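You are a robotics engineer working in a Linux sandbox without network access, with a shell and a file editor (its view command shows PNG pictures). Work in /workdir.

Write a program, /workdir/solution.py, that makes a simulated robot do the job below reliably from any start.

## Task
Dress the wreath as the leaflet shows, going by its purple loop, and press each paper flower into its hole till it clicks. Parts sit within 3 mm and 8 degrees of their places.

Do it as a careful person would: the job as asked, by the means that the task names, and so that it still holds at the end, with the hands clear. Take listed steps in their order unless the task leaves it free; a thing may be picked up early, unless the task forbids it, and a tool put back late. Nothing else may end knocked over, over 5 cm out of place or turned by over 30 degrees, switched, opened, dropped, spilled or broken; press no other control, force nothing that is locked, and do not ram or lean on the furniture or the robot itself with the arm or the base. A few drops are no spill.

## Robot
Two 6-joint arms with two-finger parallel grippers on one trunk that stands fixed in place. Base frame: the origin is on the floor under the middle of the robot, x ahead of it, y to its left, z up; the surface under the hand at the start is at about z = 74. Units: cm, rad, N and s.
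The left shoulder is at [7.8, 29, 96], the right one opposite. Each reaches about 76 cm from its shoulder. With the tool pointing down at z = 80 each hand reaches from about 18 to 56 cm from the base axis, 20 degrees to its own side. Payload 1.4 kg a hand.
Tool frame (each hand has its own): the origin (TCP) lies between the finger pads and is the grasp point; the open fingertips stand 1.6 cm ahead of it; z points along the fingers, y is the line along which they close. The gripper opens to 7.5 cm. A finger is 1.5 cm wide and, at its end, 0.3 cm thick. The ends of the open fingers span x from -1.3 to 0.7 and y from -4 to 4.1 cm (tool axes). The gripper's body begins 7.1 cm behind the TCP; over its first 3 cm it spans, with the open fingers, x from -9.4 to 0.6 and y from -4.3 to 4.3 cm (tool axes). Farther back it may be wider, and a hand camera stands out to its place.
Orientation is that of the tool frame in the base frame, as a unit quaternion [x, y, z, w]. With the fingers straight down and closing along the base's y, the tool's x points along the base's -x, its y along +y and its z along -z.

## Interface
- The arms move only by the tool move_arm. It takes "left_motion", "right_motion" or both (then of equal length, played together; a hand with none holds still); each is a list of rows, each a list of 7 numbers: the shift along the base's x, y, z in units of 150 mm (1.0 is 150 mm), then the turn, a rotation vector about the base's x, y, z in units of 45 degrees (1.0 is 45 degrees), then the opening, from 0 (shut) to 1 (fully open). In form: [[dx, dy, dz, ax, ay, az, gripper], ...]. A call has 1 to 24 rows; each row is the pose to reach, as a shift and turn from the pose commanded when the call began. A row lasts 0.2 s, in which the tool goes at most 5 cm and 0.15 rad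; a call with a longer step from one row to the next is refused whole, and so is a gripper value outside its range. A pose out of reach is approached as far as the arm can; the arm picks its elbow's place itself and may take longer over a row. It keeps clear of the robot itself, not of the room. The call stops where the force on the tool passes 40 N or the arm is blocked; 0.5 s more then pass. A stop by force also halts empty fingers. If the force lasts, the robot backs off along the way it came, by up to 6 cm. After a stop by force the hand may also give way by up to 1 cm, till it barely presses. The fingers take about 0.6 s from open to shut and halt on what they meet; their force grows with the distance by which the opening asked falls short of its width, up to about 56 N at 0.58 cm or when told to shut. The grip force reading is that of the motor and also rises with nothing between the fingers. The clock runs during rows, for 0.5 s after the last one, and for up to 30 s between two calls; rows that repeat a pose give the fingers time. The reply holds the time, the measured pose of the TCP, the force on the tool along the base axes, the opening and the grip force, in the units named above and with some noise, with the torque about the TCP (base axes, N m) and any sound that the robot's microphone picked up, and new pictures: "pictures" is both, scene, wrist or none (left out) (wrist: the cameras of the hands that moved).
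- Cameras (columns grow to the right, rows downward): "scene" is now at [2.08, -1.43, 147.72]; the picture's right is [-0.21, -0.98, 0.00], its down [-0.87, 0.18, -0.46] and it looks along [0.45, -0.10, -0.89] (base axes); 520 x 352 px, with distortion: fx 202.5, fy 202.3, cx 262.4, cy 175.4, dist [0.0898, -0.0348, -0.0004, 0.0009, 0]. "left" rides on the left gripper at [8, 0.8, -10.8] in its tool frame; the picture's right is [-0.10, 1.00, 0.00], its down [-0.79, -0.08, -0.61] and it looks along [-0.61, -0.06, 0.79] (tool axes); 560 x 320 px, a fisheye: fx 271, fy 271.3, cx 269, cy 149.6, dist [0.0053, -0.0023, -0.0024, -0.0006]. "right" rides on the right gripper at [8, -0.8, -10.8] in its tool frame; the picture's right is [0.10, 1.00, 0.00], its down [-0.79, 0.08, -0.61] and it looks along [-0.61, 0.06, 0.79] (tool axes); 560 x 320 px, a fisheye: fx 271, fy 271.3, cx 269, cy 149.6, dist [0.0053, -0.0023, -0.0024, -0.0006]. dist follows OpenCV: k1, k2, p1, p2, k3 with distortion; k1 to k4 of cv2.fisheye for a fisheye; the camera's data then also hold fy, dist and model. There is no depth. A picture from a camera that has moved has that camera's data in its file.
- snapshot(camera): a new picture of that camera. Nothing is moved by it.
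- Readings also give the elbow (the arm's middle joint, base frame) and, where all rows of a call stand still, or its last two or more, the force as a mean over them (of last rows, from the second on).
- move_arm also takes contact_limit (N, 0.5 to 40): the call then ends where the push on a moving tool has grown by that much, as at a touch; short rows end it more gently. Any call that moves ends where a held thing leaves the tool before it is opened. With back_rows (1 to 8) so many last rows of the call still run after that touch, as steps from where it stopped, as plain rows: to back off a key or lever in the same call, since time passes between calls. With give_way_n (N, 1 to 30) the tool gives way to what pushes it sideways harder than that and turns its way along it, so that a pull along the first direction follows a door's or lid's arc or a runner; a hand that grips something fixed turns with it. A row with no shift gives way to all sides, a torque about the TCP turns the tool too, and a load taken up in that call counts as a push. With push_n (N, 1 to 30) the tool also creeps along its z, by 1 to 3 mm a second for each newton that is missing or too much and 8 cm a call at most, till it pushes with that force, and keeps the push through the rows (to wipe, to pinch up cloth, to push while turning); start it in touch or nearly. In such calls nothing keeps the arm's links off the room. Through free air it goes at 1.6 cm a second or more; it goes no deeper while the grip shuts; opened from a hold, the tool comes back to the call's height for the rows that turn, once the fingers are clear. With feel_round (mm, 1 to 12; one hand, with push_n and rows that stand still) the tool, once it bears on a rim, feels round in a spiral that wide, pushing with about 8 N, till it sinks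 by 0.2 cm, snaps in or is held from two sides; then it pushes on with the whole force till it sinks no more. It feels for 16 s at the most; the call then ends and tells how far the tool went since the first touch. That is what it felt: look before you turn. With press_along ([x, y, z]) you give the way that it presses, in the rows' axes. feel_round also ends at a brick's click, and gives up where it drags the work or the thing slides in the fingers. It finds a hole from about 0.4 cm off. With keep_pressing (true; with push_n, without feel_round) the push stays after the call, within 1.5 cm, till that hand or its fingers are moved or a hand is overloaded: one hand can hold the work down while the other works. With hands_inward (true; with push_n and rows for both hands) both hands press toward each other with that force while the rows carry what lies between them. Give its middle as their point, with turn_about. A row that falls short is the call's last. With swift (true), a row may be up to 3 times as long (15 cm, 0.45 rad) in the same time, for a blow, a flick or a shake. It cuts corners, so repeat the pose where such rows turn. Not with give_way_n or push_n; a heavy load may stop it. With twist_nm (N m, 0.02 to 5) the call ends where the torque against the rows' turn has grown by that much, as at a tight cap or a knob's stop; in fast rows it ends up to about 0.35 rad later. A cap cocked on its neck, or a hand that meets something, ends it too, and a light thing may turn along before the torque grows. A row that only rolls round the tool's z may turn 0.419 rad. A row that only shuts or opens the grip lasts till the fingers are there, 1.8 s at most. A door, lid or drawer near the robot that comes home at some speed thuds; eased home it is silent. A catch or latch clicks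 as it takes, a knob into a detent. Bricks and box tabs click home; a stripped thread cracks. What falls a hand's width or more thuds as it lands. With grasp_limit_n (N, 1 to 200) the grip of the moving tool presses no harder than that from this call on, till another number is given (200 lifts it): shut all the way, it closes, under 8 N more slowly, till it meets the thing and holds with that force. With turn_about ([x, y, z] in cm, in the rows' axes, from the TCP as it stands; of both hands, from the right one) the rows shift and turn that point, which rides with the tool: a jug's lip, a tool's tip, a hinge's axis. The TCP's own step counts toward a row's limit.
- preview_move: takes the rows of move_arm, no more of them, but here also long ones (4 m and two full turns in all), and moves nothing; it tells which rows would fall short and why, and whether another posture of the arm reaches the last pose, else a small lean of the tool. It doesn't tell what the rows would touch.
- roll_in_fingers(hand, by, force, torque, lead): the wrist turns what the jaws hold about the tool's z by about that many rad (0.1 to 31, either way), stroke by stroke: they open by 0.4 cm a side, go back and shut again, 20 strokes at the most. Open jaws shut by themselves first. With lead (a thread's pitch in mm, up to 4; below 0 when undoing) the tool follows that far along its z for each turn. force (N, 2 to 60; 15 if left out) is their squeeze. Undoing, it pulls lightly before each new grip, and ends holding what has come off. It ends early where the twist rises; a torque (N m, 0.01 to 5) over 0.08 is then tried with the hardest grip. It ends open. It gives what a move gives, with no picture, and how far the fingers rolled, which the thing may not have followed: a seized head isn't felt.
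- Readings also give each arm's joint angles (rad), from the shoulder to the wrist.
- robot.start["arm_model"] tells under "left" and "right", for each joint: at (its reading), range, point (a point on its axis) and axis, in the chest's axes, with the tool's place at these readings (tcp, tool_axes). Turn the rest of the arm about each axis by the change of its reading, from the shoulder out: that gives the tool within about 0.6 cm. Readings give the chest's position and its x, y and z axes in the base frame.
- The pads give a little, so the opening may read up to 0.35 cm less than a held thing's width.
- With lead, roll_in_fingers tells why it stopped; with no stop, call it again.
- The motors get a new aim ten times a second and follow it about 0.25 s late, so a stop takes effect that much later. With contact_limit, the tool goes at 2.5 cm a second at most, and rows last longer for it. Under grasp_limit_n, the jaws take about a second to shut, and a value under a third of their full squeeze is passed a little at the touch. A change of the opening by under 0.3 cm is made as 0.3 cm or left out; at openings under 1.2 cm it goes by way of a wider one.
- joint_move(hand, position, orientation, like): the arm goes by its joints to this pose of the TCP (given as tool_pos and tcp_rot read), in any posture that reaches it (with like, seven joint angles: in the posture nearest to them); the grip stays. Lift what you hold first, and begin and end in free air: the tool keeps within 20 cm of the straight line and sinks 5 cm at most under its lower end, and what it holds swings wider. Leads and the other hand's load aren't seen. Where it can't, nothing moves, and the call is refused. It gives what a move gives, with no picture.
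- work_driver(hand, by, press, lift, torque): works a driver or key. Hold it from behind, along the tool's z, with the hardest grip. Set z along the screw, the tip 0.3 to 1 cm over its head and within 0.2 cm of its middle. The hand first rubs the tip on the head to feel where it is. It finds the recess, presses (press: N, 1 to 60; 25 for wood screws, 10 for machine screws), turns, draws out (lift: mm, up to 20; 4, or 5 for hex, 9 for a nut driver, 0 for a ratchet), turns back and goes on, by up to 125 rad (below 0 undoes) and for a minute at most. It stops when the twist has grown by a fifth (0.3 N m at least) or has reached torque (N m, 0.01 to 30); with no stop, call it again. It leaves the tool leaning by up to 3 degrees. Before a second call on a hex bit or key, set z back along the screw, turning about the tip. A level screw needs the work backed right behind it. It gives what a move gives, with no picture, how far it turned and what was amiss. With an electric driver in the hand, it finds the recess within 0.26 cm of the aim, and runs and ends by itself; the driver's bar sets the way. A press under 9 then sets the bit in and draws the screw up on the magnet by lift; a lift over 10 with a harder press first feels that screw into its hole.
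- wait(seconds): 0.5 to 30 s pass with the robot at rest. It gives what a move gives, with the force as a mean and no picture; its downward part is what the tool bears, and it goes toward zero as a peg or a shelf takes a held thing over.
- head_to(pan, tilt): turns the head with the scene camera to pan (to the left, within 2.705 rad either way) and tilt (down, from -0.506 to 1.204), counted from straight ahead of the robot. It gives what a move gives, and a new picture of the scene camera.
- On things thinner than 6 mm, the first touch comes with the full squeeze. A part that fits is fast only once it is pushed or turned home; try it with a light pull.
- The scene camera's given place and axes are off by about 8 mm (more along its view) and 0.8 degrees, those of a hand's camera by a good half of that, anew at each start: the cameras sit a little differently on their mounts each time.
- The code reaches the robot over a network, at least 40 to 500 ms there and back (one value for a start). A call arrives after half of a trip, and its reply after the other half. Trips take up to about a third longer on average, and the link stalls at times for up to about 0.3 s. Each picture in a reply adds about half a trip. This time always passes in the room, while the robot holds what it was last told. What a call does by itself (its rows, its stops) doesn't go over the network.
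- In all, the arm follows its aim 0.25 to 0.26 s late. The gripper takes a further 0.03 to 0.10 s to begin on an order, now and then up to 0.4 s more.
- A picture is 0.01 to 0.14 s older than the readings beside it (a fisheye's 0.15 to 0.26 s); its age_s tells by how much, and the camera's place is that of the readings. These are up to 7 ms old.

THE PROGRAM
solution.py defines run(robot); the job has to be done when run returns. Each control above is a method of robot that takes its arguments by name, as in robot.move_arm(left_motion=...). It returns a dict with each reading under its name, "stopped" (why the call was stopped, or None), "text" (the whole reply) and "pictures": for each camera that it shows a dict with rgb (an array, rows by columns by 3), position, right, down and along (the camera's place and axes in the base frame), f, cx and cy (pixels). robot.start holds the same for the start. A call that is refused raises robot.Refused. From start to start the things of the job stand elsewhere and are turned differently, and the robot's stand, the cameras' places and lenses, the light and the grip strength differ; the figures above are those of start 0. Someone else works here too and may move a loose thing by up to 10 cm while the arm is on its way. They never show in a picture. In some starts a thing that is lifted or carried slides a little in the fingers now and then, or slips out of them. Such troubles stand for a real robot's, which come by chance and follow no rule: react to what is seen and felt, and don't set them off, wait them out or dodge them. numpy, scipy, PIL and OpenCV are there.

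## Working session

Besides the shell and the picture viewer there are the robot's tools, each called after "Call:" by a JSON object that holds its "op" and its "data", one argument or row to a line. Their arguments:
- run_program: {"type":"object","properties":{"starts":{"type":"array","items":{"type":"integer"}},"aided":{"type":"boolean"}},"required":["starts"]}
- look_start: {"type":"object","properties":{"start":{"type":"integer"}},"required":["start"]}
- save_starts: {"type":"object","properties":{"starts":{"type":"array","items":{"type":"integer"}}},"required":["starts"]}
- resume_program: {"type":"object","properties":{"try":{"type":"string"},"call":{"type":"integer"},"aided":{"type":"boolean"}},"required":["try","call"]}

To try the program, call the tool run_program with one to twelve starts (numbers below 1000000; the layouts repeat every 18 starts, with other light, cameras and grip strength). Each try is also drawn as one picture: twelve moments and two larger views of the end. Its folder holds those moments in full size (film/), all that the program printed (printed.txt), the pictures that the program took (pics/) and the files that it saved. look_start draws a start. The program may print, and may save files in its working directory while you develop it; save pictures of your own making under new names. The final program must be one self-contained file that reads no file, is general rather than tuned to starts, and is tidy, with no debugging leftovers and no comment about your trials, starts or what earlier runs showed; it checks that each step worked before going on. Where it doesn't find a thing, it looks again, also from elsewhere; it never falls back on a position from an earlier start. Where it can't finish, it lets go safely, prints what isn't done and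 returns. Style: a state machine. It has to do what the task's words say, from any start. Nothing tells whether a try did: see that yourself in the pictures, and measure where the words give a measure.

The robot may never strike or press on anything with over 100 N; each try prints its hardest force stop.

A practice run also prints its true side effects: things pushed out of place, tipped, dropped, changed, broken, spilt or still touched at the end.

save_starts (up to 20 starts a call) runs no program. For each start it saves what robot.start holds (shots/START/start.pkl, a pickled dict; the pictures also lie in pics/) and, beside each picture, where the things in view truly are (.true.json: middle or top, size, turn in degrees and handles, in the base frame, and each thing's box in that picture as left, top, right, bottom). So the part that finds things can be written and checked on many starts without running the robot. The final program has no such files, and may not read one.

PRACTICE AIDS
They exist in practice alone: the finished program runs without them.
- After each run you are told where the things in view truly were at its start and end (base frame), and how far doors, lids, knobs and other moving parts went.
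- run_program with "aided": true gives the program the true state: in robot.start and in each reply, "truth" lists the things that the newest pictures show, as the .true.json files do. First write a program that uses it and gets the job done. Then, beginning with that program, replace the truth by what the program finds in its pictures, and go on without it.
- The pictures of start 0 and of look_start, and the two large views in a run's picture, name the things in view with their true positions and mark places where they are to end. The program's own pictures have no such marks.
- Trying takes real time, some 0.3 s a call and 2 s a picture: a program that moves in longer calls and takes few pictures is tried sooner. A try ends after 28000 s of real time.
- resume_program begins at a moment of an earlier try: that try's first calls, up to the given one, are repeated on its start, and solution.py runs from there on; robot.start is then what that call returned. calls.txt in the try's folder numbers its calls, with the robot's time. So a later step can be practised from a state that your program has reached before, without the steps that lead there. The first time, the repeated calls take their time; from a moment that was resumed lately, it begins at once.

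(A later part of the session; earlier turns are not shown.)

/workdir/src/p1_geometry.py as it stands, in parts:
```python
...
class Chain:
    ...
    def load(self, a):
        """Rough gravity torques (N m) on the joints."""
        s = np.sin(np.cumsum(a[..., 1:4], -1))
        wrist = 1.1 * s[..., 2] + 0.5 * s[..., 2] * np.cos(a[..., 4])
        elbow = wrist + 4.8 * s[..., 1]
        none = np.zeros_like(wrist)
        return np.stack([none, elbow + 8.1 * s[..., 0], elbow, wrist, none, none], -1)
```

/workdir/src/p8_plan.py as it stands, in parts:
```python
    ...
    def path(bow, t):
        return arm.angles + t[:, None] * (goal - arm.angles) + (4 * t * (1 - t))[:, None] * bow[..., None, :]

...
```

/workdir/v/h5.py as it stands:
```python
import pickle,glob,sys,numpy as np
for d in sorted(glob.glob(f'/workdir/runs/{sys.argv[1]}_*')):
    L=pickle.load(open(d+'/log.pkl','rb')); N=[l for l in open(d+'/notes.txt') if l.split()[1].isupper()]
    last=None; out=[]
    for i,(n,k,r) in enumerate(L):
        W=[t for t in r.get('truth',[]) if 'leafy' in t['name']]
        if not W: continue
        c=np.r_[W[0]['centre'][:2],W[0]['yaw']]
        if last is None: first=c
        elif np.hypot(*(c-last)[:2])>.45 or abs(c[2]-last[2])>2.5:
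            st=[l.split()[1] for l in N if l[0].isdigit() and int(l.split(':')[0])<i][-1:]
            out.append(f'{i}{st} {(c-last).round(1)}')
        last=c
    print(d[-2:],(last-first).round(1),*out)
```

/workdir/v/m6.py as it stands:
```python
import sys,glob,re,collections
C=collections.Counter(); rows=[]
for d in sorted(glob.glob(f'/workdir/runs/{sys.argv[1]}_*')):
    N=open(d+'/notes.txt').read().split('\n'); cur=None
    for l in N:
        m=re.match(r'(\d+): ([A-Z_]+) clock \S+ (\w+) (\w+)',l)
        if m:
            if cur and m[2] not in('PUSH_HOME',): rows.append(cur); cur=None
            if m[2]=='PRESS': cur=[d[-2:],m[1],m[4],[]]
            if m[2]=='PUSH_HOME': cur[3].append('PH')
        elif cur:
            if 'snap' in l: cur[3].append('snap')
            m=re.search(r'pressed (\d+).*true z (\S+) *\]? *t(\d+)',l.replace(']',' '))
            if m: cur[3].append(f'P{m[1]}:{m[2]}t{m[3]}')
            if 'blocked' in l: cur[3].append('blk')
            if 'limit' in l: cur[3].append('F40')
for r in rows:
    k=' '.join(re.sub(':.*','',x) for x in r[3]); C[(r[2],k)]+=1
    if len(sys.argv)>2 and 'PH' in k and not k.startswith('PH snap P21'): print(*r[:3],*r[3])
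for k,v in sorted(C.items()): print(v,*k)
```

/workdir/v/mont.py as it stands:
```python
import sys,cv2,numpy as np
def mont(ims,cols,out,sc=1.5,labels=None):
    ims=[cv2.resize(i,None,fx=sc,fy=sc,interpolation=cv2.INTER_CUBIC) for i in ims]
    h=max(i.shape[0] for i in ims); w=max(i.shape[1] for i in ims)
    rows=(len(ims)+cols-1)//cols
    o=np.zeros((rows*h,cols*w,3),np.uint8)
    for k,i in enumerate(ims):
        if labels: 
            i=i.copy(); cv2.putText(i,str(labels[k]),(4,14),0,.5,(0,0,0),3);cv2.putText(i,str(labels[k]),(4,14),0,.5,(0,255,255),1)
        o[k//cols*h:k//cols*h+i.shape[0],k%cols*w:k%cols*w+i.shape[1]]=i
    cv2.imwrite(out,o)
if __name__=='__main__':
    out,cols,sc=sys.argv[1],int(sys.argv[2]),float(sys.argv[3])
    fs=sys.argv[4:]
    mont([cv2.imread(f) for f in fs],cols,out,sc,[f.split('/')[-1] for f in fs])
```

```bash
cd /workdir; mkdir -p old; mv runs/028_start181832 old/; sed -n 975,1012p runs/028_start16933/notes.txt | wc; grep -nE '^(97[5-9]|9[89][0-9]|10[01][0-9]):' runs/028_start16933/notes.txt | cut -c1-230
```

```text
      0       0       0
707:975:    fit t 58 [16.97 -8.85 76.35] slip [ 0.01 -0.04  0.03] like 1.01
708:975:    locate True 4 red [16.9 -9.1 76.1] t63 az98 tries 9.0 centre [ 17.1 -10.2  75.5] truth rose  [17.6, -9.6, 75.2] t64
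709:975:    lastlook True kin [0.09 0.39 1.02] seen [-0.1  -0.1  -0.12] waist [-0.16  0.46  2.1 ] clear 0.95 elbow 1.23
710:978:    descend failed [1.05 0.14 0.76] [8.5, 2.3, 11.5]
711:979: SURVEY clock 2382.3 left red [16.9 -9.1 76.1] ? tries 10.0 hole 14 cpu 626
712:982:    seated 14 missing 0 ring [40.    7.06 -0.05] boards [ 33.95  32.88  -0.16  36.94 -21.59  -0.01]
713:982: INSPECT clock 2388.8 left red [16.9 -9.1 76.1] ? tries 10.0 hole 14 cpu 627
714:989:    fit t 68 [17.25 -8.97 76.09] slip [-0.01 -0.    0.01] like 1.01
715:989:    locate True 2 red [17.2 -9.1 76. ] t63 az93 tries 10.25 centre [ 17.3 -10.2  75.4] truth rose  [17.6, -9.7, 75.2] t64
716:989: PLAN clock 2406.9 left red [17.2 -9.1 76. ] t63 az93 tries 10.25 hole 14 cpu 630
717:989:    grasp left cost 25.91 head/lean/side [-30, -34, -31] [ 4.5  -0.24  1.28 -0.34] slant -67 skew 24 gap 0.07 44
718:989:    grasp right cost 23.33 head/lean/side [-13, -37, -24] [ 4.94  0.01  1.14 -0.01] slant -56 skew 37 gap 0.04 44
719:991: INSPECT clock 2423.0 right red [17.2 -9.1 76. ] t63 az93 tries 10.25 hole 14 cpu 637
720:997:    fit t 57 [17.48 -7.75 75.84] slip [-0.01  0.02  0.03] like 1.0
721:997:    locate True 2 red [17.5 -7.7 75.8] t63 az91 tries 10.5 centre [17.5 -8.8 75.3] truth rose  [17.6, -9.7, 75.2] t64
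722:997: PLAN clock 2438.2 right red [17.5 -7.7 75.8] t63 az91 tries 10.5 hole 14 cpu 641
723:997:    grasp left cost 23.82 head/lean/side [-40, -25, -40] [ 4.49 -0.09  1.25 -0.3 ] slant -62 skew 13 gap -0.13 1
724:997:    grasp right cost 22.37 head/lean/side [-21, -36, -25] [ 4.77 -0.05  1.09 -0.04] slant -59 skew 34 gap 0.11 44
725:997: TAKE clock 2438.2 right red [17.5 -7.7 75.8] t63 az91 tries 10.5 hole 14 cpu 647
726:1000:    fit t 55 [17.48 -7.76 75.87] slip [-0.  0.  0.] like 1.0
727:1000:    locate True 3 red [17.5 -7.8 75.8] t63 az91 tries 10.5 centre [17.5 -8.9 75.3] truth rose  [17.6, -9.7, 75.2] t64
728:1000:    grasp right cost 22.06 head/lean/side [-25, -35, -27] [ 4.69 -0.1   1.19 -0.09] slant -62 skew 30 gap 0.15 44
729:1002:    !! move_arm  ['the right forearm leant on something, up to 11 N']
730:1003:    fit t 55 [17.47 -7.71 75.77] slip [ 0.02  0.06 -0.03] like 1.0
731:1003:    locate True 4 red [17.5 -7.6 75.8] t63 az90 tries 10.5 centre [17.5 -8.7 75.2] truth rose  [17.6, -9.7, 75.2] t64
732:1003:    lastlook True kin [0.15 0.15 0.55] seen [0.03 0.16 0.  ] waist [0.03 0.21 1.74] clear 1.0 elbow 1.61
733:1004:    !! move_arm  ['the right forearm leant on something, up to 11 N']
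734:1005:    !! move_arm  ['the right forearm leant on something, up to 14 N']
735:1006:    fit t 55 [17.47 -7.71 75.76] slip [ 0.02  0.06 -0.03] like 1.0
736:1006:    locate True 4 red [17.5 -7.6 75.8] t63 az90 tries 10.5 centre [17.5 -8.8 75.2] truth rose  [17.6, -9.7, 75.2] t64
737:1006:    lastlook True kin [-0.   -0.12  0.36] seen [-0.   -0.    0.01] waist [-0.15 -0.23  1.56] clear 1.0 elbow 1.62
738:1007:    !! move_arm  ['the right forearm leant on something, up to 14 N']
739:1008:    !! move_arm  ['the right forearm leant on something, up to 12 N']
740:1009:    !! move_arm  ['the right forearm leant on something, up to 11 N']
741:1009: CARRY clock 2477.8 right red [17.5 -7.6 75.8] t63 az90 tries 10.5 hole 14 cpu 654
742:1010:    peg [ 2.9  0.4 -2.   2. ] 0.3 None None  t72
743:1010:    hold waist [-0.15 -0.    1.56] slant -61 skew 31 tip [-2.86 -1.85  3.04] -> waist [-0.07 -0.    1.64] slant -62 skew 32 tip [-2.78 -1.88  3.08] o 3.27 tilt 63 [21.9 -7.2 81.7] truth rose  [21.9, -7.9, 81.9] t72
744:1010:    insertion 14 75.59 heading 204 neighbours True True
745:1010: LAY_DOWN clock 2477.8 right red [17.5 -7.6 75.8] t63 az90 tries 10.5 hole 14 cpu 654
746:1010:    lay 0.0 [ 33.85 -20.68  78.13] tilt 61 az 58
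747:1015: SURVEY clock 2498.1 right red [ 33.9 -20.7  78.1] t63 az58 tries 10.75 hole 14 cpu 660
748:1018:    seated 14 missing 0 ring [40.05  7.   -0.05] boards [ 36.94 -21.58  -0.02  33.95  32.88  -0.16]
749:1018: PLAN clock 2502.7 right red [ 33.9 -20.7  78.1] t63 az58 tries 10.75 hole 14 cpu 661
750:1018:    grasp left cost 4.43 head/lean/side [55, -37, -3] [ 6.66  0.16  0.67 -0.19] slant 26 skew 1 gap 0.81 1
751:1018:    grasp right cost 9.78 head/lean/side [57, -25, 0] [ 7.48 -0.07  0.48 -0.17] slant 38 skew 0 gap 0.74 1
752:1018: INSPECT clock 2502.7 left red [ 33.9 -20.7  78.1] t63 az58 tries 10.75 hole 14 cpu 665
```

```bash
cd /workdir; python3 v/m6.py 028 2>&1 | tail -n 12 | cut -c1-220; python3 v/m5.py 028 2>&1 | tail -n 20 | cut -c1-220; python3 v/m9.py 028 2>&1 | tail -n 20 | cut -c1-220;  python3 v/h5.py 028 2>&1 | tail -n 14 | cut -c1-200
```

```text
2 blue P21 PH snap P21
20 blue snap P21
1 pink P21 PH P21 P26 F40 P31
4 pink P21 PH snap P21
29 pink snap P21
2 red P21 PH snap P21
31 red snap P21
1 white P21 PH snap P21
32 white snap P21
37 yellow P21 PH snap P21
7 yellow snap P21
/workdir/v/m5.py:18: SyntaxWarning: invalid escape sequence '\d'
  print(d[-2:],i,sd,[f for f in fr if f[0]<i][-1][1],'row',row+1,'/',len(m),'gaps',g.min(1)[max(0,row-2):row+2].round(2),'end',g[-1].min().round(2),'ball',g[row].argmin(),c[row,g[row].argmin()].round(1),re.findall('short
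07 834 right FORCE push_home 11 arm stopped in row 5 (right hand): the force on the tool passed its limit at 40 N (the readings are from after the stop); the commanded pose is now the measured one [] gap -1.61 0 [ 57.1 -
rt42214 378 435 hydra [ 61.3 -37.3  76.6] 0 -> [([62.7, -38.9, 75.6], 56)] nearest (np.float64(0.4), 7, 390, 'take')
05 [ 1.   0.5 -3. ] 939['THREAD'] [ 0.5  0.5 -2. ]
87 [ 0.  -0.1  0. ]
25 [0.1 0.  1. ]
33 [ 1.2 -0.1 -1. ] 683['TAKE'] [ 0.4 -0.6 -3. ] 976['TAKE'] [0.5 0.4 2. ]
20 [-0.1  0.   0. ]
13 [ 0.2 -0.2  1. ]
94 [-0.1  0.   0. ]
14 [0.1 0.1 1. ]
91 [-0.2  0.6 -2. ] 862['PRESS'] [-0.2  0.7 -3. ]
07 [-1.   1.4  2. ] 830['PUSH_HOME'] [-0.8  0.5  0. ] 917['PRESS'] [0.1 0.5 1. ]
48 [ 0.1 -0.1 -1. ]
```

```bash
cd /workdir; grep -nE 'hole 14' runs/028_start16933/notes.txt | head -3; awk -F: '$1>=780 && $1<=980' runs/028_start16933/notes.txt | grep -vE 'fit t|seated|lastlook True' | cut -c1-190 | tail -n 110
```

```text
431:619: INSPECT clock 1363.3 right red [ 61.8 -57.8  76.8] ? tries 0 hole 14 cpu 336
433:622: SURVEY clock 1371.8 right red [ 61.8 -57.8  76.8] ? tries 0.25 hole 14 cpu 337
436:625: INSPECT clock 1379.2 right red [ 61.8 -57.5  76.8] ? tries 0 hole 14 cpu 339
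801: CARRY clock 1932.8 left white [54.2 37.1 75.7] t63 az88 tries 0.75 hole 12 cpu 536
802:    peg [-3.4  1.   0.  -1.5] 0.34 None None  t63
802:    hold waist [ 0.14 -0.    0.57] slant 32 skew -7 tip [2.03 0.43 3.61] -> waist [ 0.21 -0.    0.57] slant 32 skew -8 tip [2.09 0.48 3.6 ] o 3.61 tilt 63 [54.2 37.2 82.8] truth rose  [5
802:    insertion 12 0.97 heading 300 neighbours True True
802: APPROACH clock 1932.8 left white [54.2 37.1 75.7] t63 az88 tries 0.75 hole 12 cpu 536
805:    hold waist [ 0.21 -0.    0.57] slant 32 skew -8 tip [2.09 0.48 3.6 ] -> waist [0.28 0.02 0.54] slant 31 skew -7 tip [2.14 0.46 3.59] o 3.61 tilt 1 [45.1 15.8 83.6] truth rose  [45.3,
806:    stray 0.000 ring off [-0.06 -0.03  0.58]
806: THREAD clock 1941.7 left white [54.2 37.1 75.7] t63 az88 tries 0.75 hole 12 cpu 536
808:    peg [ 0.2 -0.4 -1.  -0.5] 0.83 waist [ 0.3  -0.02  0.55] slant 32 skew -8 tip [2.17 0.47 3.58] tilt 1 ] t1
808:    eyelet [-0.32 -0.48  0.  ] 0.94
817:    contact out spot [ 0.35 -0.07] believed [0.05 0.06 0.11] level -0.24 true z -0.05 ] t2
819:    contact out spot [ 0.44 -0.06] believed [0.09 0.12 0.13] level -0.24 true z -0.05 ] t2
822:    peg [0. 0. 0. 0.] 0.83 waist [ 0.3  -0.02  0.55] slant 32 skew -8 tip [2.17 0.47 3.58] tilt 0 ] t0
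822:    eyelet [ 0.2  -0.16  0.  ] 0.95
827:    contact out spot [-0.04 -0.08] believed [ 0.01 -0.06 -0.24] level -0.0 true z -0.25 ] t3
829:    contact IN spot [-1.15 -0.02] believed [-0.09  0.   -0.87] level -0.0 true z -0.95 ] t3
830: PRESS clock 1989.2 left white [54.2 37.1 75.7] t63 az88 tries 0.75 hole 12 cpu 537
831:    threaded True [-0.04  0.15 -1.14] tilt 2 waist [0.29 0.   0.48] slant 32 skew -9 tip [2.17 0.59 3.5 ] true z -1.15 ] t3
832:    !! move_arm  ['heard: snap']
833:    pressed 21.0 lever [-3.   4.8 -0.8] o 3.65 true z -1.45 ] t1
836: SURVEY clock 1998.6 left white [54.2 37.1 75.7] t63 az88 tries 0.75 hole 12 cpu 537
839: INSPECT clock 2004.7 right pink [ 55.8 -16.   76.8] ? tries 0 hole 1 cpu 539
846:    locate True 2 pink [ 54.7 -16.   77.4] t0 az180 tries 0.25 centre [ 54.7 -16.   76.4] truth peony [55.0, -15.8, 76.5] t0
846: PLAN clock 2021.8 right pink [ 54.7 -16.   77.4] t0 az180 tries 0.25 hole 1 cpu 541
846:    grasp left cost 3.51 head/lean/side [-16, 40, -17] [7.49 0.04 0.47 0.35] slant 40 skew -17 gap 0.84 0
846:    grasp right cost 0.84 head/lean/side [46, 32, 1] [7.5  0.   0.4  0.23] slant 32 skew 1 gap 1.37 18
846: TAKE clock 2021.8 right pink [ 54.7 -16.   77.4] t0 az180 tries 0.25 hole 1 cpu 545
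849:    locate True 3 pink [ 54.6 -15.9  77.3] t0 az180 tries 0.25 centre [ 54.6 -15.9  76.3] truth peony [55.0, -15.8, 76.5] t0
849:    grasp right cost 0.84 head/lean/side [38, 32, -2] [7.5  0.   0.5  0.34] slant 32 skew -2 gap 1.36 0
852:    locate True 4 pink [ 54.6 -15.9  77.2] t0 az-180 tries 0.25 centre [ 54.6 -15.9  76.2] truth peony [55.0, -15.8, 76.5] t0
855:    locate True 4 pink [ 54.6 -15.9  77.2] t0 az-180 tries 0.25 centre [ 54.6 -15.9  76.2] truth peony [55.0, -15.8, 76.5] t0
858: CARRY clock 2062.7 right pink [ 54.6 -15.9  77.2] t0 az-180 tries 0.25 hole 1 cpu 550
859:    peg [-0.2  3.9  1.  -1. ] 0.42 None None ] t1
859:    hold waist [-0.24 -0.    0.51] slant 32 skew -2 tip [1.62 0.1  3.47] -> waist [0.08 0.   0.81] slant 32 skew -2 tip [1.95 0.11 3.76] o 4.6 tilt 1 [ 53.8 -16.1  82.9] truth peony [53.
859:    insertion 1 0.28 heading 44 neighbours True False
859: APPROACH clock 2062.7 right pink [ 54.6 -15.9  77.2] t0 az-180 tries 0.25 hole 1 cpu 550
862:    peg [-1.2 -1.2  0.5 -0.5] 0.41 None None ] t1
862:    hold waist [0.08 0.   0.81] slant 32 skew -2 tip [1.95 0.11 3.76] -> waist [0.1  0.   0.87] slant 33 skew -3 tip [1.98 0.18 3.81] o 4.6 tilt 1 [48.1 -0.1 83.6] truth peony [48.0, -0.
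863:    stray 0.000 ring off [-0.05  0.01  0.62]
863: THREAD clock 2070.2 right pink [ 54.6 -15.9  77.2] t0 az-180 tries 0.25 hole 1 cpu 553
865:    peg [-1.5 -0.2  0.  -0.5] 0.59 waist [0.12 0.04 0.88] slant 32 skew -1 tip [1.97 0.09 3.85] tilt 2 ] t1
865:    eyelet [-0.44 -0.2   0.  ] 0.93
869:    contact out spot [-0.24  0.1 ] believed [-0.16  0.01 -0.34] level -0.24 true z 0.0 ] t2
871:    contact out spot [-0.25  0.  ] believed [ 0.15 -0.1  -0.44] level -0.24 true z -0.3 ] t2
873:    contact IN spot [-1.35 -0.02] believed [ 0.23 -0.11 -1.36] level -0.24 true z -1.1 ] t2
874: PRESS clock 2089.3 right pink [ 54.6 -15.9  77.2] t0 az-180 tries 0.25 hole 1 cpu 553
875:    threaded True [ 0.4  -0.09 -1.29] tilt 4 waist [ 0.1  -0.    0.87] slant 32 skew 3 tip [ 1.97 -0.17  3.83] true z -1.1 ] t2
877:    pressed 21.0 lever [-8.6 -0.2 -0.2] o 4.67 true z -1.3 ] t0
879:    threaded True [ 0.31 -0.19 -1.41] tilt 5 waist [ 0.11 -0.    0.87] slant 32 skew 3 tip [ 1.98 -0.2   3.82] true z -1.3 ] t0
879: PUSH_HOME clock 2095.3 right pink [ 54.6 -15.9  77.2] t0 az-180 tries 0.25 hole 1 cpu 554
885:    !! move_arm  ['heard: snap']
886:    pressed 21.0 lever [-8.8 -0.4 -0.1] o 0.91 true z -1.4 ] t0
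888: SURVEY clock 2117.4 right pink [ 54.6 -15.9  77.2] t0 az-180 tries 0.25 hole 1 cpu 554
891: INSPECT clock 2124.1 right white [ 43.  -33.   76.8] ? tries 0 hole 2 cpu 555
897:    locate True 2 white [ 43.1 -33.6  75.7] t63 az72 tries 0.25 centre [ 42.8 -34.7  75.2] truth rose  [43.5, -34.8, 75.2] t63
897: PLAN clock 2142.3 right white [ 43.1 -33.6  75.7] t63 az72 tries 0.25 hole 2 cpu 560
897:    grasp left cost 21.16 head/lean/side [-10, 51, -40] [4.69 0.4  1.25 0.57] slant 58 skew 23 gap -0.3 0
897:    grasp right cost 2.18 head/lean/side [76, -25, 2] [ 7.29 -0.05  0.64 -0.37] slant 38 skew -3 gap 0.63 19
897: TAKE clock 2142.3 right white [ 43.1 -33.6  75.7] t63 az72 tries 0.25 hole 2 cpu 565
900:    locate True 3 white [ 43.3 -33.6  75.7] t63 az72 tries 0.25 centre [ 43.  -34.7  75.2] truth rose  [43.5, -34.8, 75.2] t63
900:    grasp right cost 2.17 head/lean/side [78, -25, 2] [ 7.16  0.04  0.62 -0.24] slant 38 skew -4 gap 0.64 10
903:    locate True 4 white [ 43.4 -33.6  75.7] t63 az73 tries 0.25 centre [ 43.  -34.6  75.2] truth rose  [43.5, -34.8, 75.2] t63
906: CARRY clock 2177.2 right white [ 43.4 -33.6  75.7] t63 az73 tries 0.25 hole 2 cpu 572
907:    peg [-2.5  1.1  1.  -1. ] 0.31 None None  t63
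907:    hold waist [0.12 0.   0.76] slant 38 skew -4 tip [2.35 0.23 3.57] -> waist [0.01 0.   0.64] slant 38 skew -3 tip [2.24 0.21 3.46] o 3.61 tilt 63 [ 43.4 -33.7  82.3] truth rose  [43.9
907:    insertion 2 1.69 heading 56 neighbours True True
907: APPROACH clock 2177.2 right white [ 43.4 -33.6  75.7] t63 az73 tries 0.25 hole 2 cpu 572
910:    hold waist [0.01 0.   0.64] slant 38 skew -3 tip [2.24 0.21 3.46] -> waist [0.07 0.01 0.57] slant 37 skew -4 tip [2.22 0.24 3.44] o 3.61 tilt 1 [44.7 -3.3 83.6] truth rose  [44.7, -3
911:    stray 0.000 ring off [ 0.02 -0.   -0.08]
911: THREAD clock 2185.6 right white [ 43.4 -33.6  75.7] t63 az73 tries 0.25 hole 2 cpu 575
913:    peg [-0.2 -0.8  0.5 -0.5] 0.51 waist [0.08 0.03 0.57] slant 38 skew -3 tip [2.28 0.22 3.42] tilt 1 ] t2
913:    eyelet [-0.56 -0.16  0.  ] 0.87
918:    contact out spot [-0.62 -0.02] believed [ 0.14 -0.14 -0.47] level -0.24 true z -0.55 ] t3
920:    contact IN spot [-1.25  0.02] believed [ 0.14 -0.18 -0.93] level -0.24 true z -0.95 ] t3
921: PRESS clock 2203.9 right white [ 43.4 -33.6  75.7] t63 az73 tries 0.25 hole 2 cpu 575
922:    threaded True [ 0.18  0.   -1.22] tilt 2 waist [0.07 0.   0.53] slant 38 skew -3 tip [2.28 0.2  3.36] true z -1.25 ] t2
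923:    !! move_arm  ['heard: snap']
924:    pressed 21.0 lever [-9.8 -1.9 -0.1] o 3.69 true z -1.45 ] t0
927: SURVEY clock 2213.4 right white [ 43.4 -33.6  75.7] t63 az73 tries 0.25 hole 2 cpu 575
930: INSPECT clock 2219.6 left red [16.7 -9.1 75.9] ? tries 6.25 hole 14 cpu 576
936:    locate True 2 red [16.9 -9.1 76. ] t63 az100 tries 6.5 centre [ 17.  -10.2  75.5] truth rose  [17.4, -9.6, 75.2] t63
936: PLAN clock 2235.3 left red [16.9 -9.1 76. ] t63 az100 tries 6.5 hole 14 cpu 578
936:    grasp left cost 27.18 head/lean/side [-19, -39, -26] [ 4.5  -0.23  1.22 -0.22] slant -69 skew 30 gap -0.43 44
936:    grasp right cost 26.53 head/lean/side [-11, -40, -18] [ 4.88 -0.38  1.29  0.14] slant -65 skew 41 gap -0.03 44
936: TAKE clock 2235.3 left red [16.9 -9.1 76. ] t63 az100 tries 6.5 hole 14 cpu 584
939:    locate True 3 red [16.8 -9.1 76. ] t63 az97 tries 6.5 centre [ 16.9 -10.2  75.5] truth rose  [17.4, -9.6, 75.2] t63
939:    grasp left cost 28.0 head/lean/side [-19, -40, -30] [ 4.9  -0.16  1.3  -0.26] slant -67 skew 28 gap -0.76 44
942:    descend failed [0.97 0.45 1.42] [6.5, 0.1, 9.0]
943: SURVEY clock 2263.8 left red [16.8 -9.1 76. ] ? tries 7.5 hole 14 cpu 589
946: INSPECT clock 2273.0 left red [16.8 -9.1 76. ] ? tries 7.5 hole 14 cpu 593
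953:    locate True 2 red [16.8 -9.1 76.1] t63 az101 tries 7.75 centre [ 17.1 -10.1  75.5] truth rose  [17.4, -9.6, 75.2] t63
953: PLAN clock 2290.3 left red [16.8 -9.1 76.1] t63 az101 tries 7.75 hole 14 cpu 595
953:    grasp left cost 28.61 head/lean/side [15, -44, -17] [ 5.87  0.59  0.76 -0.17] slant -40 skew 46 gap -0.68 44
953:    grasp right cost 26.11 head/lean/side [-11, -42, -20] [ 4.87  0.17  1.3  -0.05] slant -68 skew 38 gap -0.26 44
953: TAKE clock 2290.3 left red [16.8 -9.1 76.1] t63 az101 tries 7.75 hole 14 cpu 601
956:    locate True 3 red [16.8 -9.  76. ] t63 az100 tries 7.75 centre [ 17.  -10.1  75.4] truth rose  [17.4, -9.6, 75.2] t63
956:    grasp left cost 29.12 head/lean/side [14, -44, -19] [ 6.19  0.5   0.98 -0.17] slant -40 skew 44 gap -0.8 44
959:    descend failed [1.94 0.36 3.28] [7.7, 6.1, 21.1]
960: SURVEY clock 2316.7 left red [16.8 -9.  76. ] ? tries 8.75 hole 14 cpu 606
963: INSPECT clock 2323.2 left red [16.8 -9.  76. ] ? tries 8.75 hole 14 cpu 607
969:    locate True 2 red [16.8 -9.  76.1] t63 az97 tries 9.0 centre [ 16.9 -10.1  75.5] truth rose  [17.4, -9.6, 75.2] t63
969: PLAN clock 2343.2 left red [16.8 -9.  76.1] t63 az97 tries 9.0 hole 14 cpu 612
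969:    grasp left cost 29.55 head/lean/side [-22, -34, -40] [ 4.41 -0.1   1.25 -0.17] slant -61 skew 18 gap -0.4 44
969:    grasp right cost 27.17 head/lean/side [-4, -40, -20] [5.34 0.07 1.21 0.06] slant -53 skew 42 gap -0.02 44
969: TAKE clock 2343.2 left red [16.8 -9.  76.1] t63 az97 tries 9.0 hole 14 cpu 619
972:    locate True 3 red [16.8 -9.  76. ] t63 az97 tries 9.0 centre [ 16.9 -10.1  75.4] truth rose  [17.4, -9.6, 75.2] t63
972:    grasp left cost 29.5 head/lean/side [-15, -33, -39] [4.49 0.18 1.2  0.  ] slant -53 skew 21 gap -0.09 44
975:    locate True 4 red [16.9 -9.1 76.1] t63 az98 tries 9.0 centre [ 17.1 -10.2  75.5] truth rose  [17.6, -9.6, 75.2] t64
978:    descend failed [1.05 0.14 0.76] [8.5, 2.3, 11.5]
979: SURVEY clock 2382.3 left red [16.9 -9.1 76.1] ? tries 10.0 hole 14 cpu 626
```

```bash
cd /workdir; cat > v/x3.py <<'EOF'
import glob,pickle,json,numpy as np,re,os
seen={}
for d in sorted(glob.glob('/workdir/runs/0*_start*')):
    s=int(d.split('start')[1])
    if not os.path.exists(d+'/log.pkl') or int(d.split('/')[-1][:3])<20: continue
    c='/tmp/truth_'+d.split('/')[-1]+'.pkl'
    if os.path.exists(c): T=pickle.load(open(c,'rb'))
    else:
        L=pickle.load(open(d+'/log.pkl','rb')); T=[(i,e[2]['truth']) for i,e in enumerate(L[:120]) if e[2].get('truth') and 'scene' in e[2].get('pictures',{})]; pickle.dump(T,open(c,'wb'))
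    if not T or s in seen: continue
    t=max(T[:6],key=lambda x:len(x[1]))[1]; seen[s]=1
    W=[x for x in t if 'leafy' in x['name']]
    H=[x for x in t if 'head' in x['name']]
    if not W: continue
    print(d[-14:],s%18,'W',W[0]['centre'][:2],len(H),'near',[(x['name'][:4],x['centre'][:2],x['tilt']) for x in H if x['centre'][0]<21],'far',[(x['name'][:4],x['centre'][:2]) for x in H if x['centre'][0]>63])
EOF
python3 v/x3.py | sort -k2,2n | cut -c1-220
```

```text
ns/022_start36 0 W [39.1, -11.9] 15 near [('chry', [20.1, 8.4], 0), ('rose', [19.3, -43.3], 63)] far []
ns/025_start54 0 W [39.1, -11.9] 15 near [('chry', [20.1, 8.4], 0), ('rose', [19.3, -43.3], 63)] far []
ns/027_start72 0 W [39.1, -11.9] 15 near [('chry', [20.1, 8.4], 0), ('rose', [19.3, -43.3], 63)] far []
ns/022_start37 1 W [39.6, -2.4] 15 near [('chry', [20.9, -23.0], 0)] far [('chry', [63.1, 37.2])]
ns/025_start55 1 W [39.6, -2.4] 15 near [('chry', [20.9, -23.0], 0)] far [('chry', [63.1, 37.2])]
ns/027_start73 1 W [39.6, -2.4] 15 near [('chry', [20.9, -23.0], 0)] far [('chry', [63.1, 37.2])]
/028_start1820 2 W [45.2, -2.8] 15 near [] far [('chry', [72.8, -38.3]), ('chry', [65.5, 25.3])]
ns/022_start38 2 W [45.2, -2.9] 15 near [] far [('chry', [72.7, -38.3]), ('chry', [65.5, 25.3])]
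ns/025_start56 2 W [45.2, -2.8] 15 near [] far [('chry', [72.8, -38.3]), ('chry', [65.5, 25.3])]
ns/022_start39 3 W [43.5, 7.1] 15 near [] far []
ns/027_start75 3 W [43.5, 7.1] 15 near [] far []
028_start42214 4 W [43.8, -4.1] 15 near [] far [('peon', [71.8, 22.8]), ('chry', [67.8, -36.9]), ('rose', [66.6, -26.5]), ('rose', [63.2, 2.4])]
ns/022_start40 4 W [43.8, -4.1] 15 near [] far [('peon', [71.8, 22.8]), ('chry', [67.8, -36.9]), ('rose', [66.6, -26.5]), ('rose', [63.2, 2.4])]
ns/025_start58 4 W [43.8, -4.1] 15 near [] far [('peon', [71.8, 22.8]), ('chry', [67.8, -36.8]), ('rose', [66.6, -26.5]), ('rose', [63.2, 2.4])]
/028_start6791 5 W [43.5, -2.9] 15 near [] far [('rose', [68.9, 34.1])]
ns/022_start41 5 W [43.5, -2.9] 15 near [] far [('rose', [68.9, 34.1])]
ns/025_start60 6 W [51.6, 1.9] 15 near [] far [('chry', [72.4, -38.6]), ('hydr', [67.4, 34.6]), ('peon', [64.8, -19.5])]
ns/027_start78 6 W [51.6, 1.9] 15 near [] far [('chry', [72.4, -38.6]), ('hydr', [67.4, 34.6]), ('peon', [64.8, -19.5])]
028_start73807 7 W [47.6, -17.9] 15 near [] far [('hydr', [66.8, 12.8]), ('peon', [69.5, -46.6]), ('peon', [68.8, -55.4])]
ns/022_start43 7 W [47.6, -17.9] 15 near [] far [('hydr', [66.8, 12.8]), ('peon', [69.5, -46.6]), ('peon', [68.9, -55.4])]
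ns/022_start44 8 W [49.1, 5.3] 15 near [] far [('hydr', [64.8, -17.4]), ('chry', [75.4, 22.1])]
ns/025_start62 8 W [49.1, 5.3] 15 near [] far [('hydr', [64.8, -17.4]), ('chry', [75.4, 22.1])]
ns/027_start80 8 W [49.1, 5.3] 15 near [] far [('hydr', [64.8, -17.4]), ('chry', [75.4, 22.1])]
/028_start1287 9 W [48.5, -12.9] 15 near [] far [('hydr', [71.9, 18.0]), ('rose', [64.0, 11.4]), ('chry', [63.7, 30.2])]
ns/022_start45 9 W [48.5, -12.9] 15 near [] far [('hydr', [71.9, 18.0]), ('rose', [64.0, 11.4]), ('chry', [63.7, 30.3])]
ns/025_start63 9 W [48.5, -12.9] 15 near [] far [('hydr', [71.9, 18.0]), ('rose', [64.0, 11.4]), ('chry', [63.7, 30.3])]
ns/027_start81 9 W [48.5, -12.9] 15 near [] far [('hydr', [71.9, 18.0]), ('rose', [64.0, 11.4]), ('chry', [63.7, 30.2])]
ns/025_start64 10 W [48.1, -3.6] 15 near [] far [('hydr', [72.0, 29.6]), ('rose', [65.7, 21.3]), ('hydr', [67.7, -24.2]), ('peon', [65.4, -32.3])]
ns/027_start82 10 W [48.1, -3.6] 15 near [] far [('hydr', [72.0, 29.6]), ('rose', [65.7, 21.2]), ('hydr', [67.7, -24.2]), ('peon', [65.4, -32.3])]
28_start146225 11 W [48.5, 7.1] 15 near [] far [('rose', [69.7, -19.2]), ('chry', [70.3, 38.8]), ('peon', [71.9, -25.9]), ('chry', [67.3, 29.7])]
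ns/025_start65 11 W [48.5, 7.1] 15 near [] far [('rose', [69.7, -19.2]), ('chry', [70.3, 38.8]), ('peon', [71.9, -25.9]), ('chry', [67.3, 29.7])]
ns/027_start83 11 W [48.5, 7.1] 15 near [] far [('rose', [69.7, -19.2]), ('chry', [70.3, 38.7]), ('peon', [71.9, -25.9]), ('chry', [67.3, 29.7])]
s/028_start948 12 W [43.5, 2.1] 15 near [] far [('hydr', [68.0, 22.7])]
028_start16933 13 W [39.7, 7.2] 15 near [('chry', [20.1, -18.1], 0), ('rose', [17.9, -9.5], 63)] far []
ns/022_start49 13 W [39.7, 7.2] 15 near [('chry', [20.1, -18.1], 0), ('rose', [17.9, -9.5], 63)] far []
ns/027_start85 13 W [39.7, 7.2] 15 near [('chry', [20.1, -18.1], 0), ('rose', [17.9, -9.5], 63)] far []
ns/022_start50 14 W [41.6, -3.5] 15 near [('chry', [20.4, -21.6], 0), ('rose', [20.4, -35.7], 180)] far []
ns/025_start68 14 W [41.6, -3.5] 15 near [('chry', [20.4, -21.6], 0), ('rose', [20.4, -35.7], 180)] far []
ns/027_start86 14 W [41.6, -3.5] 15 near [('chry', [20.4, -21.6], 0), ('rose', [20.4, -35.7], 180)] far []
028_start20013 15 W [48.5, -7.9] 15 near [] far [('rose', [66.9, -35.7]), ('hydr', [66.8, 24.3]), ('rose', [73.1, -37.1]), ('rose', [68.8, 7.7]), ('chry', [67.5, 14.0]), ('hydr', [63.6, -50.4])]
ns/025_start69 15 W [48.5, -7.9] 15 near [] far [('rose', [66.9, -35.7]), ('hydr', [66.8, 24.3]), ('rose', [73.1, -37.0]), ('rose', [68.8, 7.7]), ('chry', [67.5, 14.0]), ('hydr', [63.7, -50.4])]
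ns/027_start87 15 W [48.5, -7.9] 15 near [] far [('rose', [66.9, -35.7]), ('hydr', [66.8, 24.3]), ('rose', [73.1, -37.0]), ('rose', [68.8, 7.7]), ('chry', [67.5, 14.0]), ('hydr', [63.7, -50.4])]
28_start221794 16 W [48.5, -7.9] 15 near [] far [('hydr', [65.1, -51.7]), ('peon', [67.1, -30.7]), ('rose', [64.5, 20.9]), ('chry', [69.8, 14.2])]
ns/025_start70 16 W [48.5, -7.9] 15 near [] far [('hydr', [65.1, -51.7]), ('peon', [67.1, -30.7]), ('rose', [64.5, 20.9]), ('chry', [69.8, 14.2])]
ns/027_start88 16 W [48.5, -7.9] 15 near [] far [('hydr', [65.1, -51.7]), ('peon', [67.1, -30.7]), ('rose', [64.5, 20.9]), ('chry', [69.8, 14.2])]
28_start120005 17 W [43.5, -12.9] 15 near [] far [('rose', [66.3, -46.9])]
ns/022_start53 17 W [43.5, -12.9] 15 near [] far [('rose', [66.3, -46.9])]
```

```bash
cd /workdir; python3 - <<'EOF'
import pickle
L=pickle.load(open('runs/028_start16933/log.pkl','rb'))
for i in (940,941,957,958,959,1001,1002,1004,1005):
    print(i,L[i][0],[l for l in L[i][2]['text'].split('\n') if not l.startswith(('chest','head','clock','pictures'))and ('joint angles' in l or 'elbow' in l or not l.startswith(('left_','right_')))])
print([ (i,list(L[i][2].get('pictures',{}))) for i in range(995,1012)])
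EOF
cat v/pics.py
```

```text
940 move_arm ['left_joint angles: [0.883, 1.216, 0.0, 0.904, 1.496, 0.873, 0.171]', 'left_elbow: [22.99, 9.27, 105.2]', 'right_joint angles: [-1.246, -0.099, 0.0, 1.74, 1.264, 1.567, 0.0]', 'right_elbow: [5.79, -29.4, 122.29]', "left joints allow a turn about the tool's z of: [2.269, -1.92]"]
941 move_arm ['left_joint angles: [0.96, 1.248, 0.0, 0.995, 1.306, 0.838, 0.293]', 'left_elbow: [21.5, 7.9, 104.38]', 'right_joint angles: [-1.246, -0.099, 0.0, 1.74, 1.264, 1.567, 0.0]', 'right_elbow: [5.79, -29.4, 122.29]', "left joints allow a turn about the tool's z of: [0.175, -1.222]"]
957 move_arm ['left_joint angles: [0.822, 0.862, 0.0, 1.571, 0.878, 0.775, 0.838]', 'left_elbow: [21.0, 13.79, 113.2]', 'right_joint angles: [-1.244, -0.099, 0.0, 1.74, 1.262, 1.567, 0.0]', 'right_elbow: [5.79, -29.4, 122.29]', "left joints allow a turn about the tool's z of: [2.967, -1.222]"]
958 move_arm ['left_joint angles: [0.888, 0.909, 0.0, 1.6, 0.716, 0.766, 1.033]', 'left_elbow: [20.4, 12.3, 112.2]', 'right_joint angles: [-1.244, -0.099, 0.0, 1.74, 1.262, 1.567, 0.0]', 'right_elbow: [5.79, -29.4, 122.29]', "left joints allow a turn about the tool's z of: [0.349, -0.349]"]
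959 snapshot ['taken']
1001 move_arm ['left_joint angles: [-1.25, -0.101, 0.0, 1.745, 1.258, 1.571, -0.003]', 'left_elbow: [5.8, 29.29, 122.3]', 'right_joint angles: [0.614, 0.853, 0.0, 1.606, 1.358, 1.196, 1.073]', 'right_elbow: [23.9, -17.41, 113.3]', "right joints allow a turn about the tool's z of: [0.873, -3.316]"]
1002 move_arm ['left_joint angles: [-1.25, -0.101, 0.0, 1.745, 1.258, 1.571, -0.003]', 'left_elbow: [5.8, 29.29, 122.3]', 'right_joint angles: [0.658, 0.876, 0.0, 1.848, 1.079, 1.161, 1.126]', 'right_elbow: [23.59, -16.4, 112.91]', "right joints allow a turn about the tool's z of: [0.0, -1.222]", 'the right forearm leant on something, up to 11 N']
1004 move_arm ['left_joint angles: [-1.25, -0.101, 0.0, 1.745, 1.258, 1.571, -0.003]', 'left_elbow: [5.8, 29.29, 122.3]', 'right_joint angles: [0.628, 0.852, 0.0, 1.614, 1.328, 1.18, 1.101]', 'right_elbow: [23.7, -17.19, 113.41]', "right joints allow a turn about the tool's z of: [0.873, -3.316]", 'the right forearm leant on something, up to 11 N']
1005 move_arm ['left_joint angles: [-1.25, -0.101, 0.0, 1.745, 1.258, 1.571, -0.003]', 'left_elbow: [5.8, 29.29, 122.3]', 'right_joint angles: [0.668, 0.867, 0.0, 1.861, 1.049, 1.152, 1.14]', 'right_elbow: [23.41, -16.3, 113.09]', "right joints allow a turn about the tool's z of: [0.0, -1.222]", 'the right forearm leant on something, up to 14 N']
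[(995, []), (996, []), (997, ['right']), (998, []), (999, []), (1000, ['right']), (1001, []), (1002, []), (1003, ['right']), (1004, []), (1005, []), (1006, ['right']), (1007, []), (1008, []), (1009, []), (1010, ['right']), (1011, [])]
# python3 v/pics.py run cols scale crop(x0,y0,x1,y1|all) idx...
import sys,pickle,cv2
sys.path.insert(0,'/workdir/v')
from mont import mont
run,cols,sc,crop=sys.argv[1],int(sys.argv[2]),float(sys.argv[3]),sys.argv[4]
L=pickle.load(open(run+'/log.pkl','rb')); ims=[];lab=[]
idx=[]
for a in sys.argv[5:]:
    idx+=list(range(int(a.split('-')[0]),min(len(L),int(a.split('-')[1])+1))) if '-' in a else [int(a)]
for i in idx:
    for c,p in L[i][2].get('pictures',{}).items():
        im=p['rgb'][...,::-1]
        if crop!='all': x0,y0,x1,y1=map(int,crop.split(',')); im=im[y0:y1,x0:x1]
        ims.append(im.copy()); lab.append(f'{i}{c[0]}')
mont(ims,cols,'/workdir/v/a.png',sc,lab)
```

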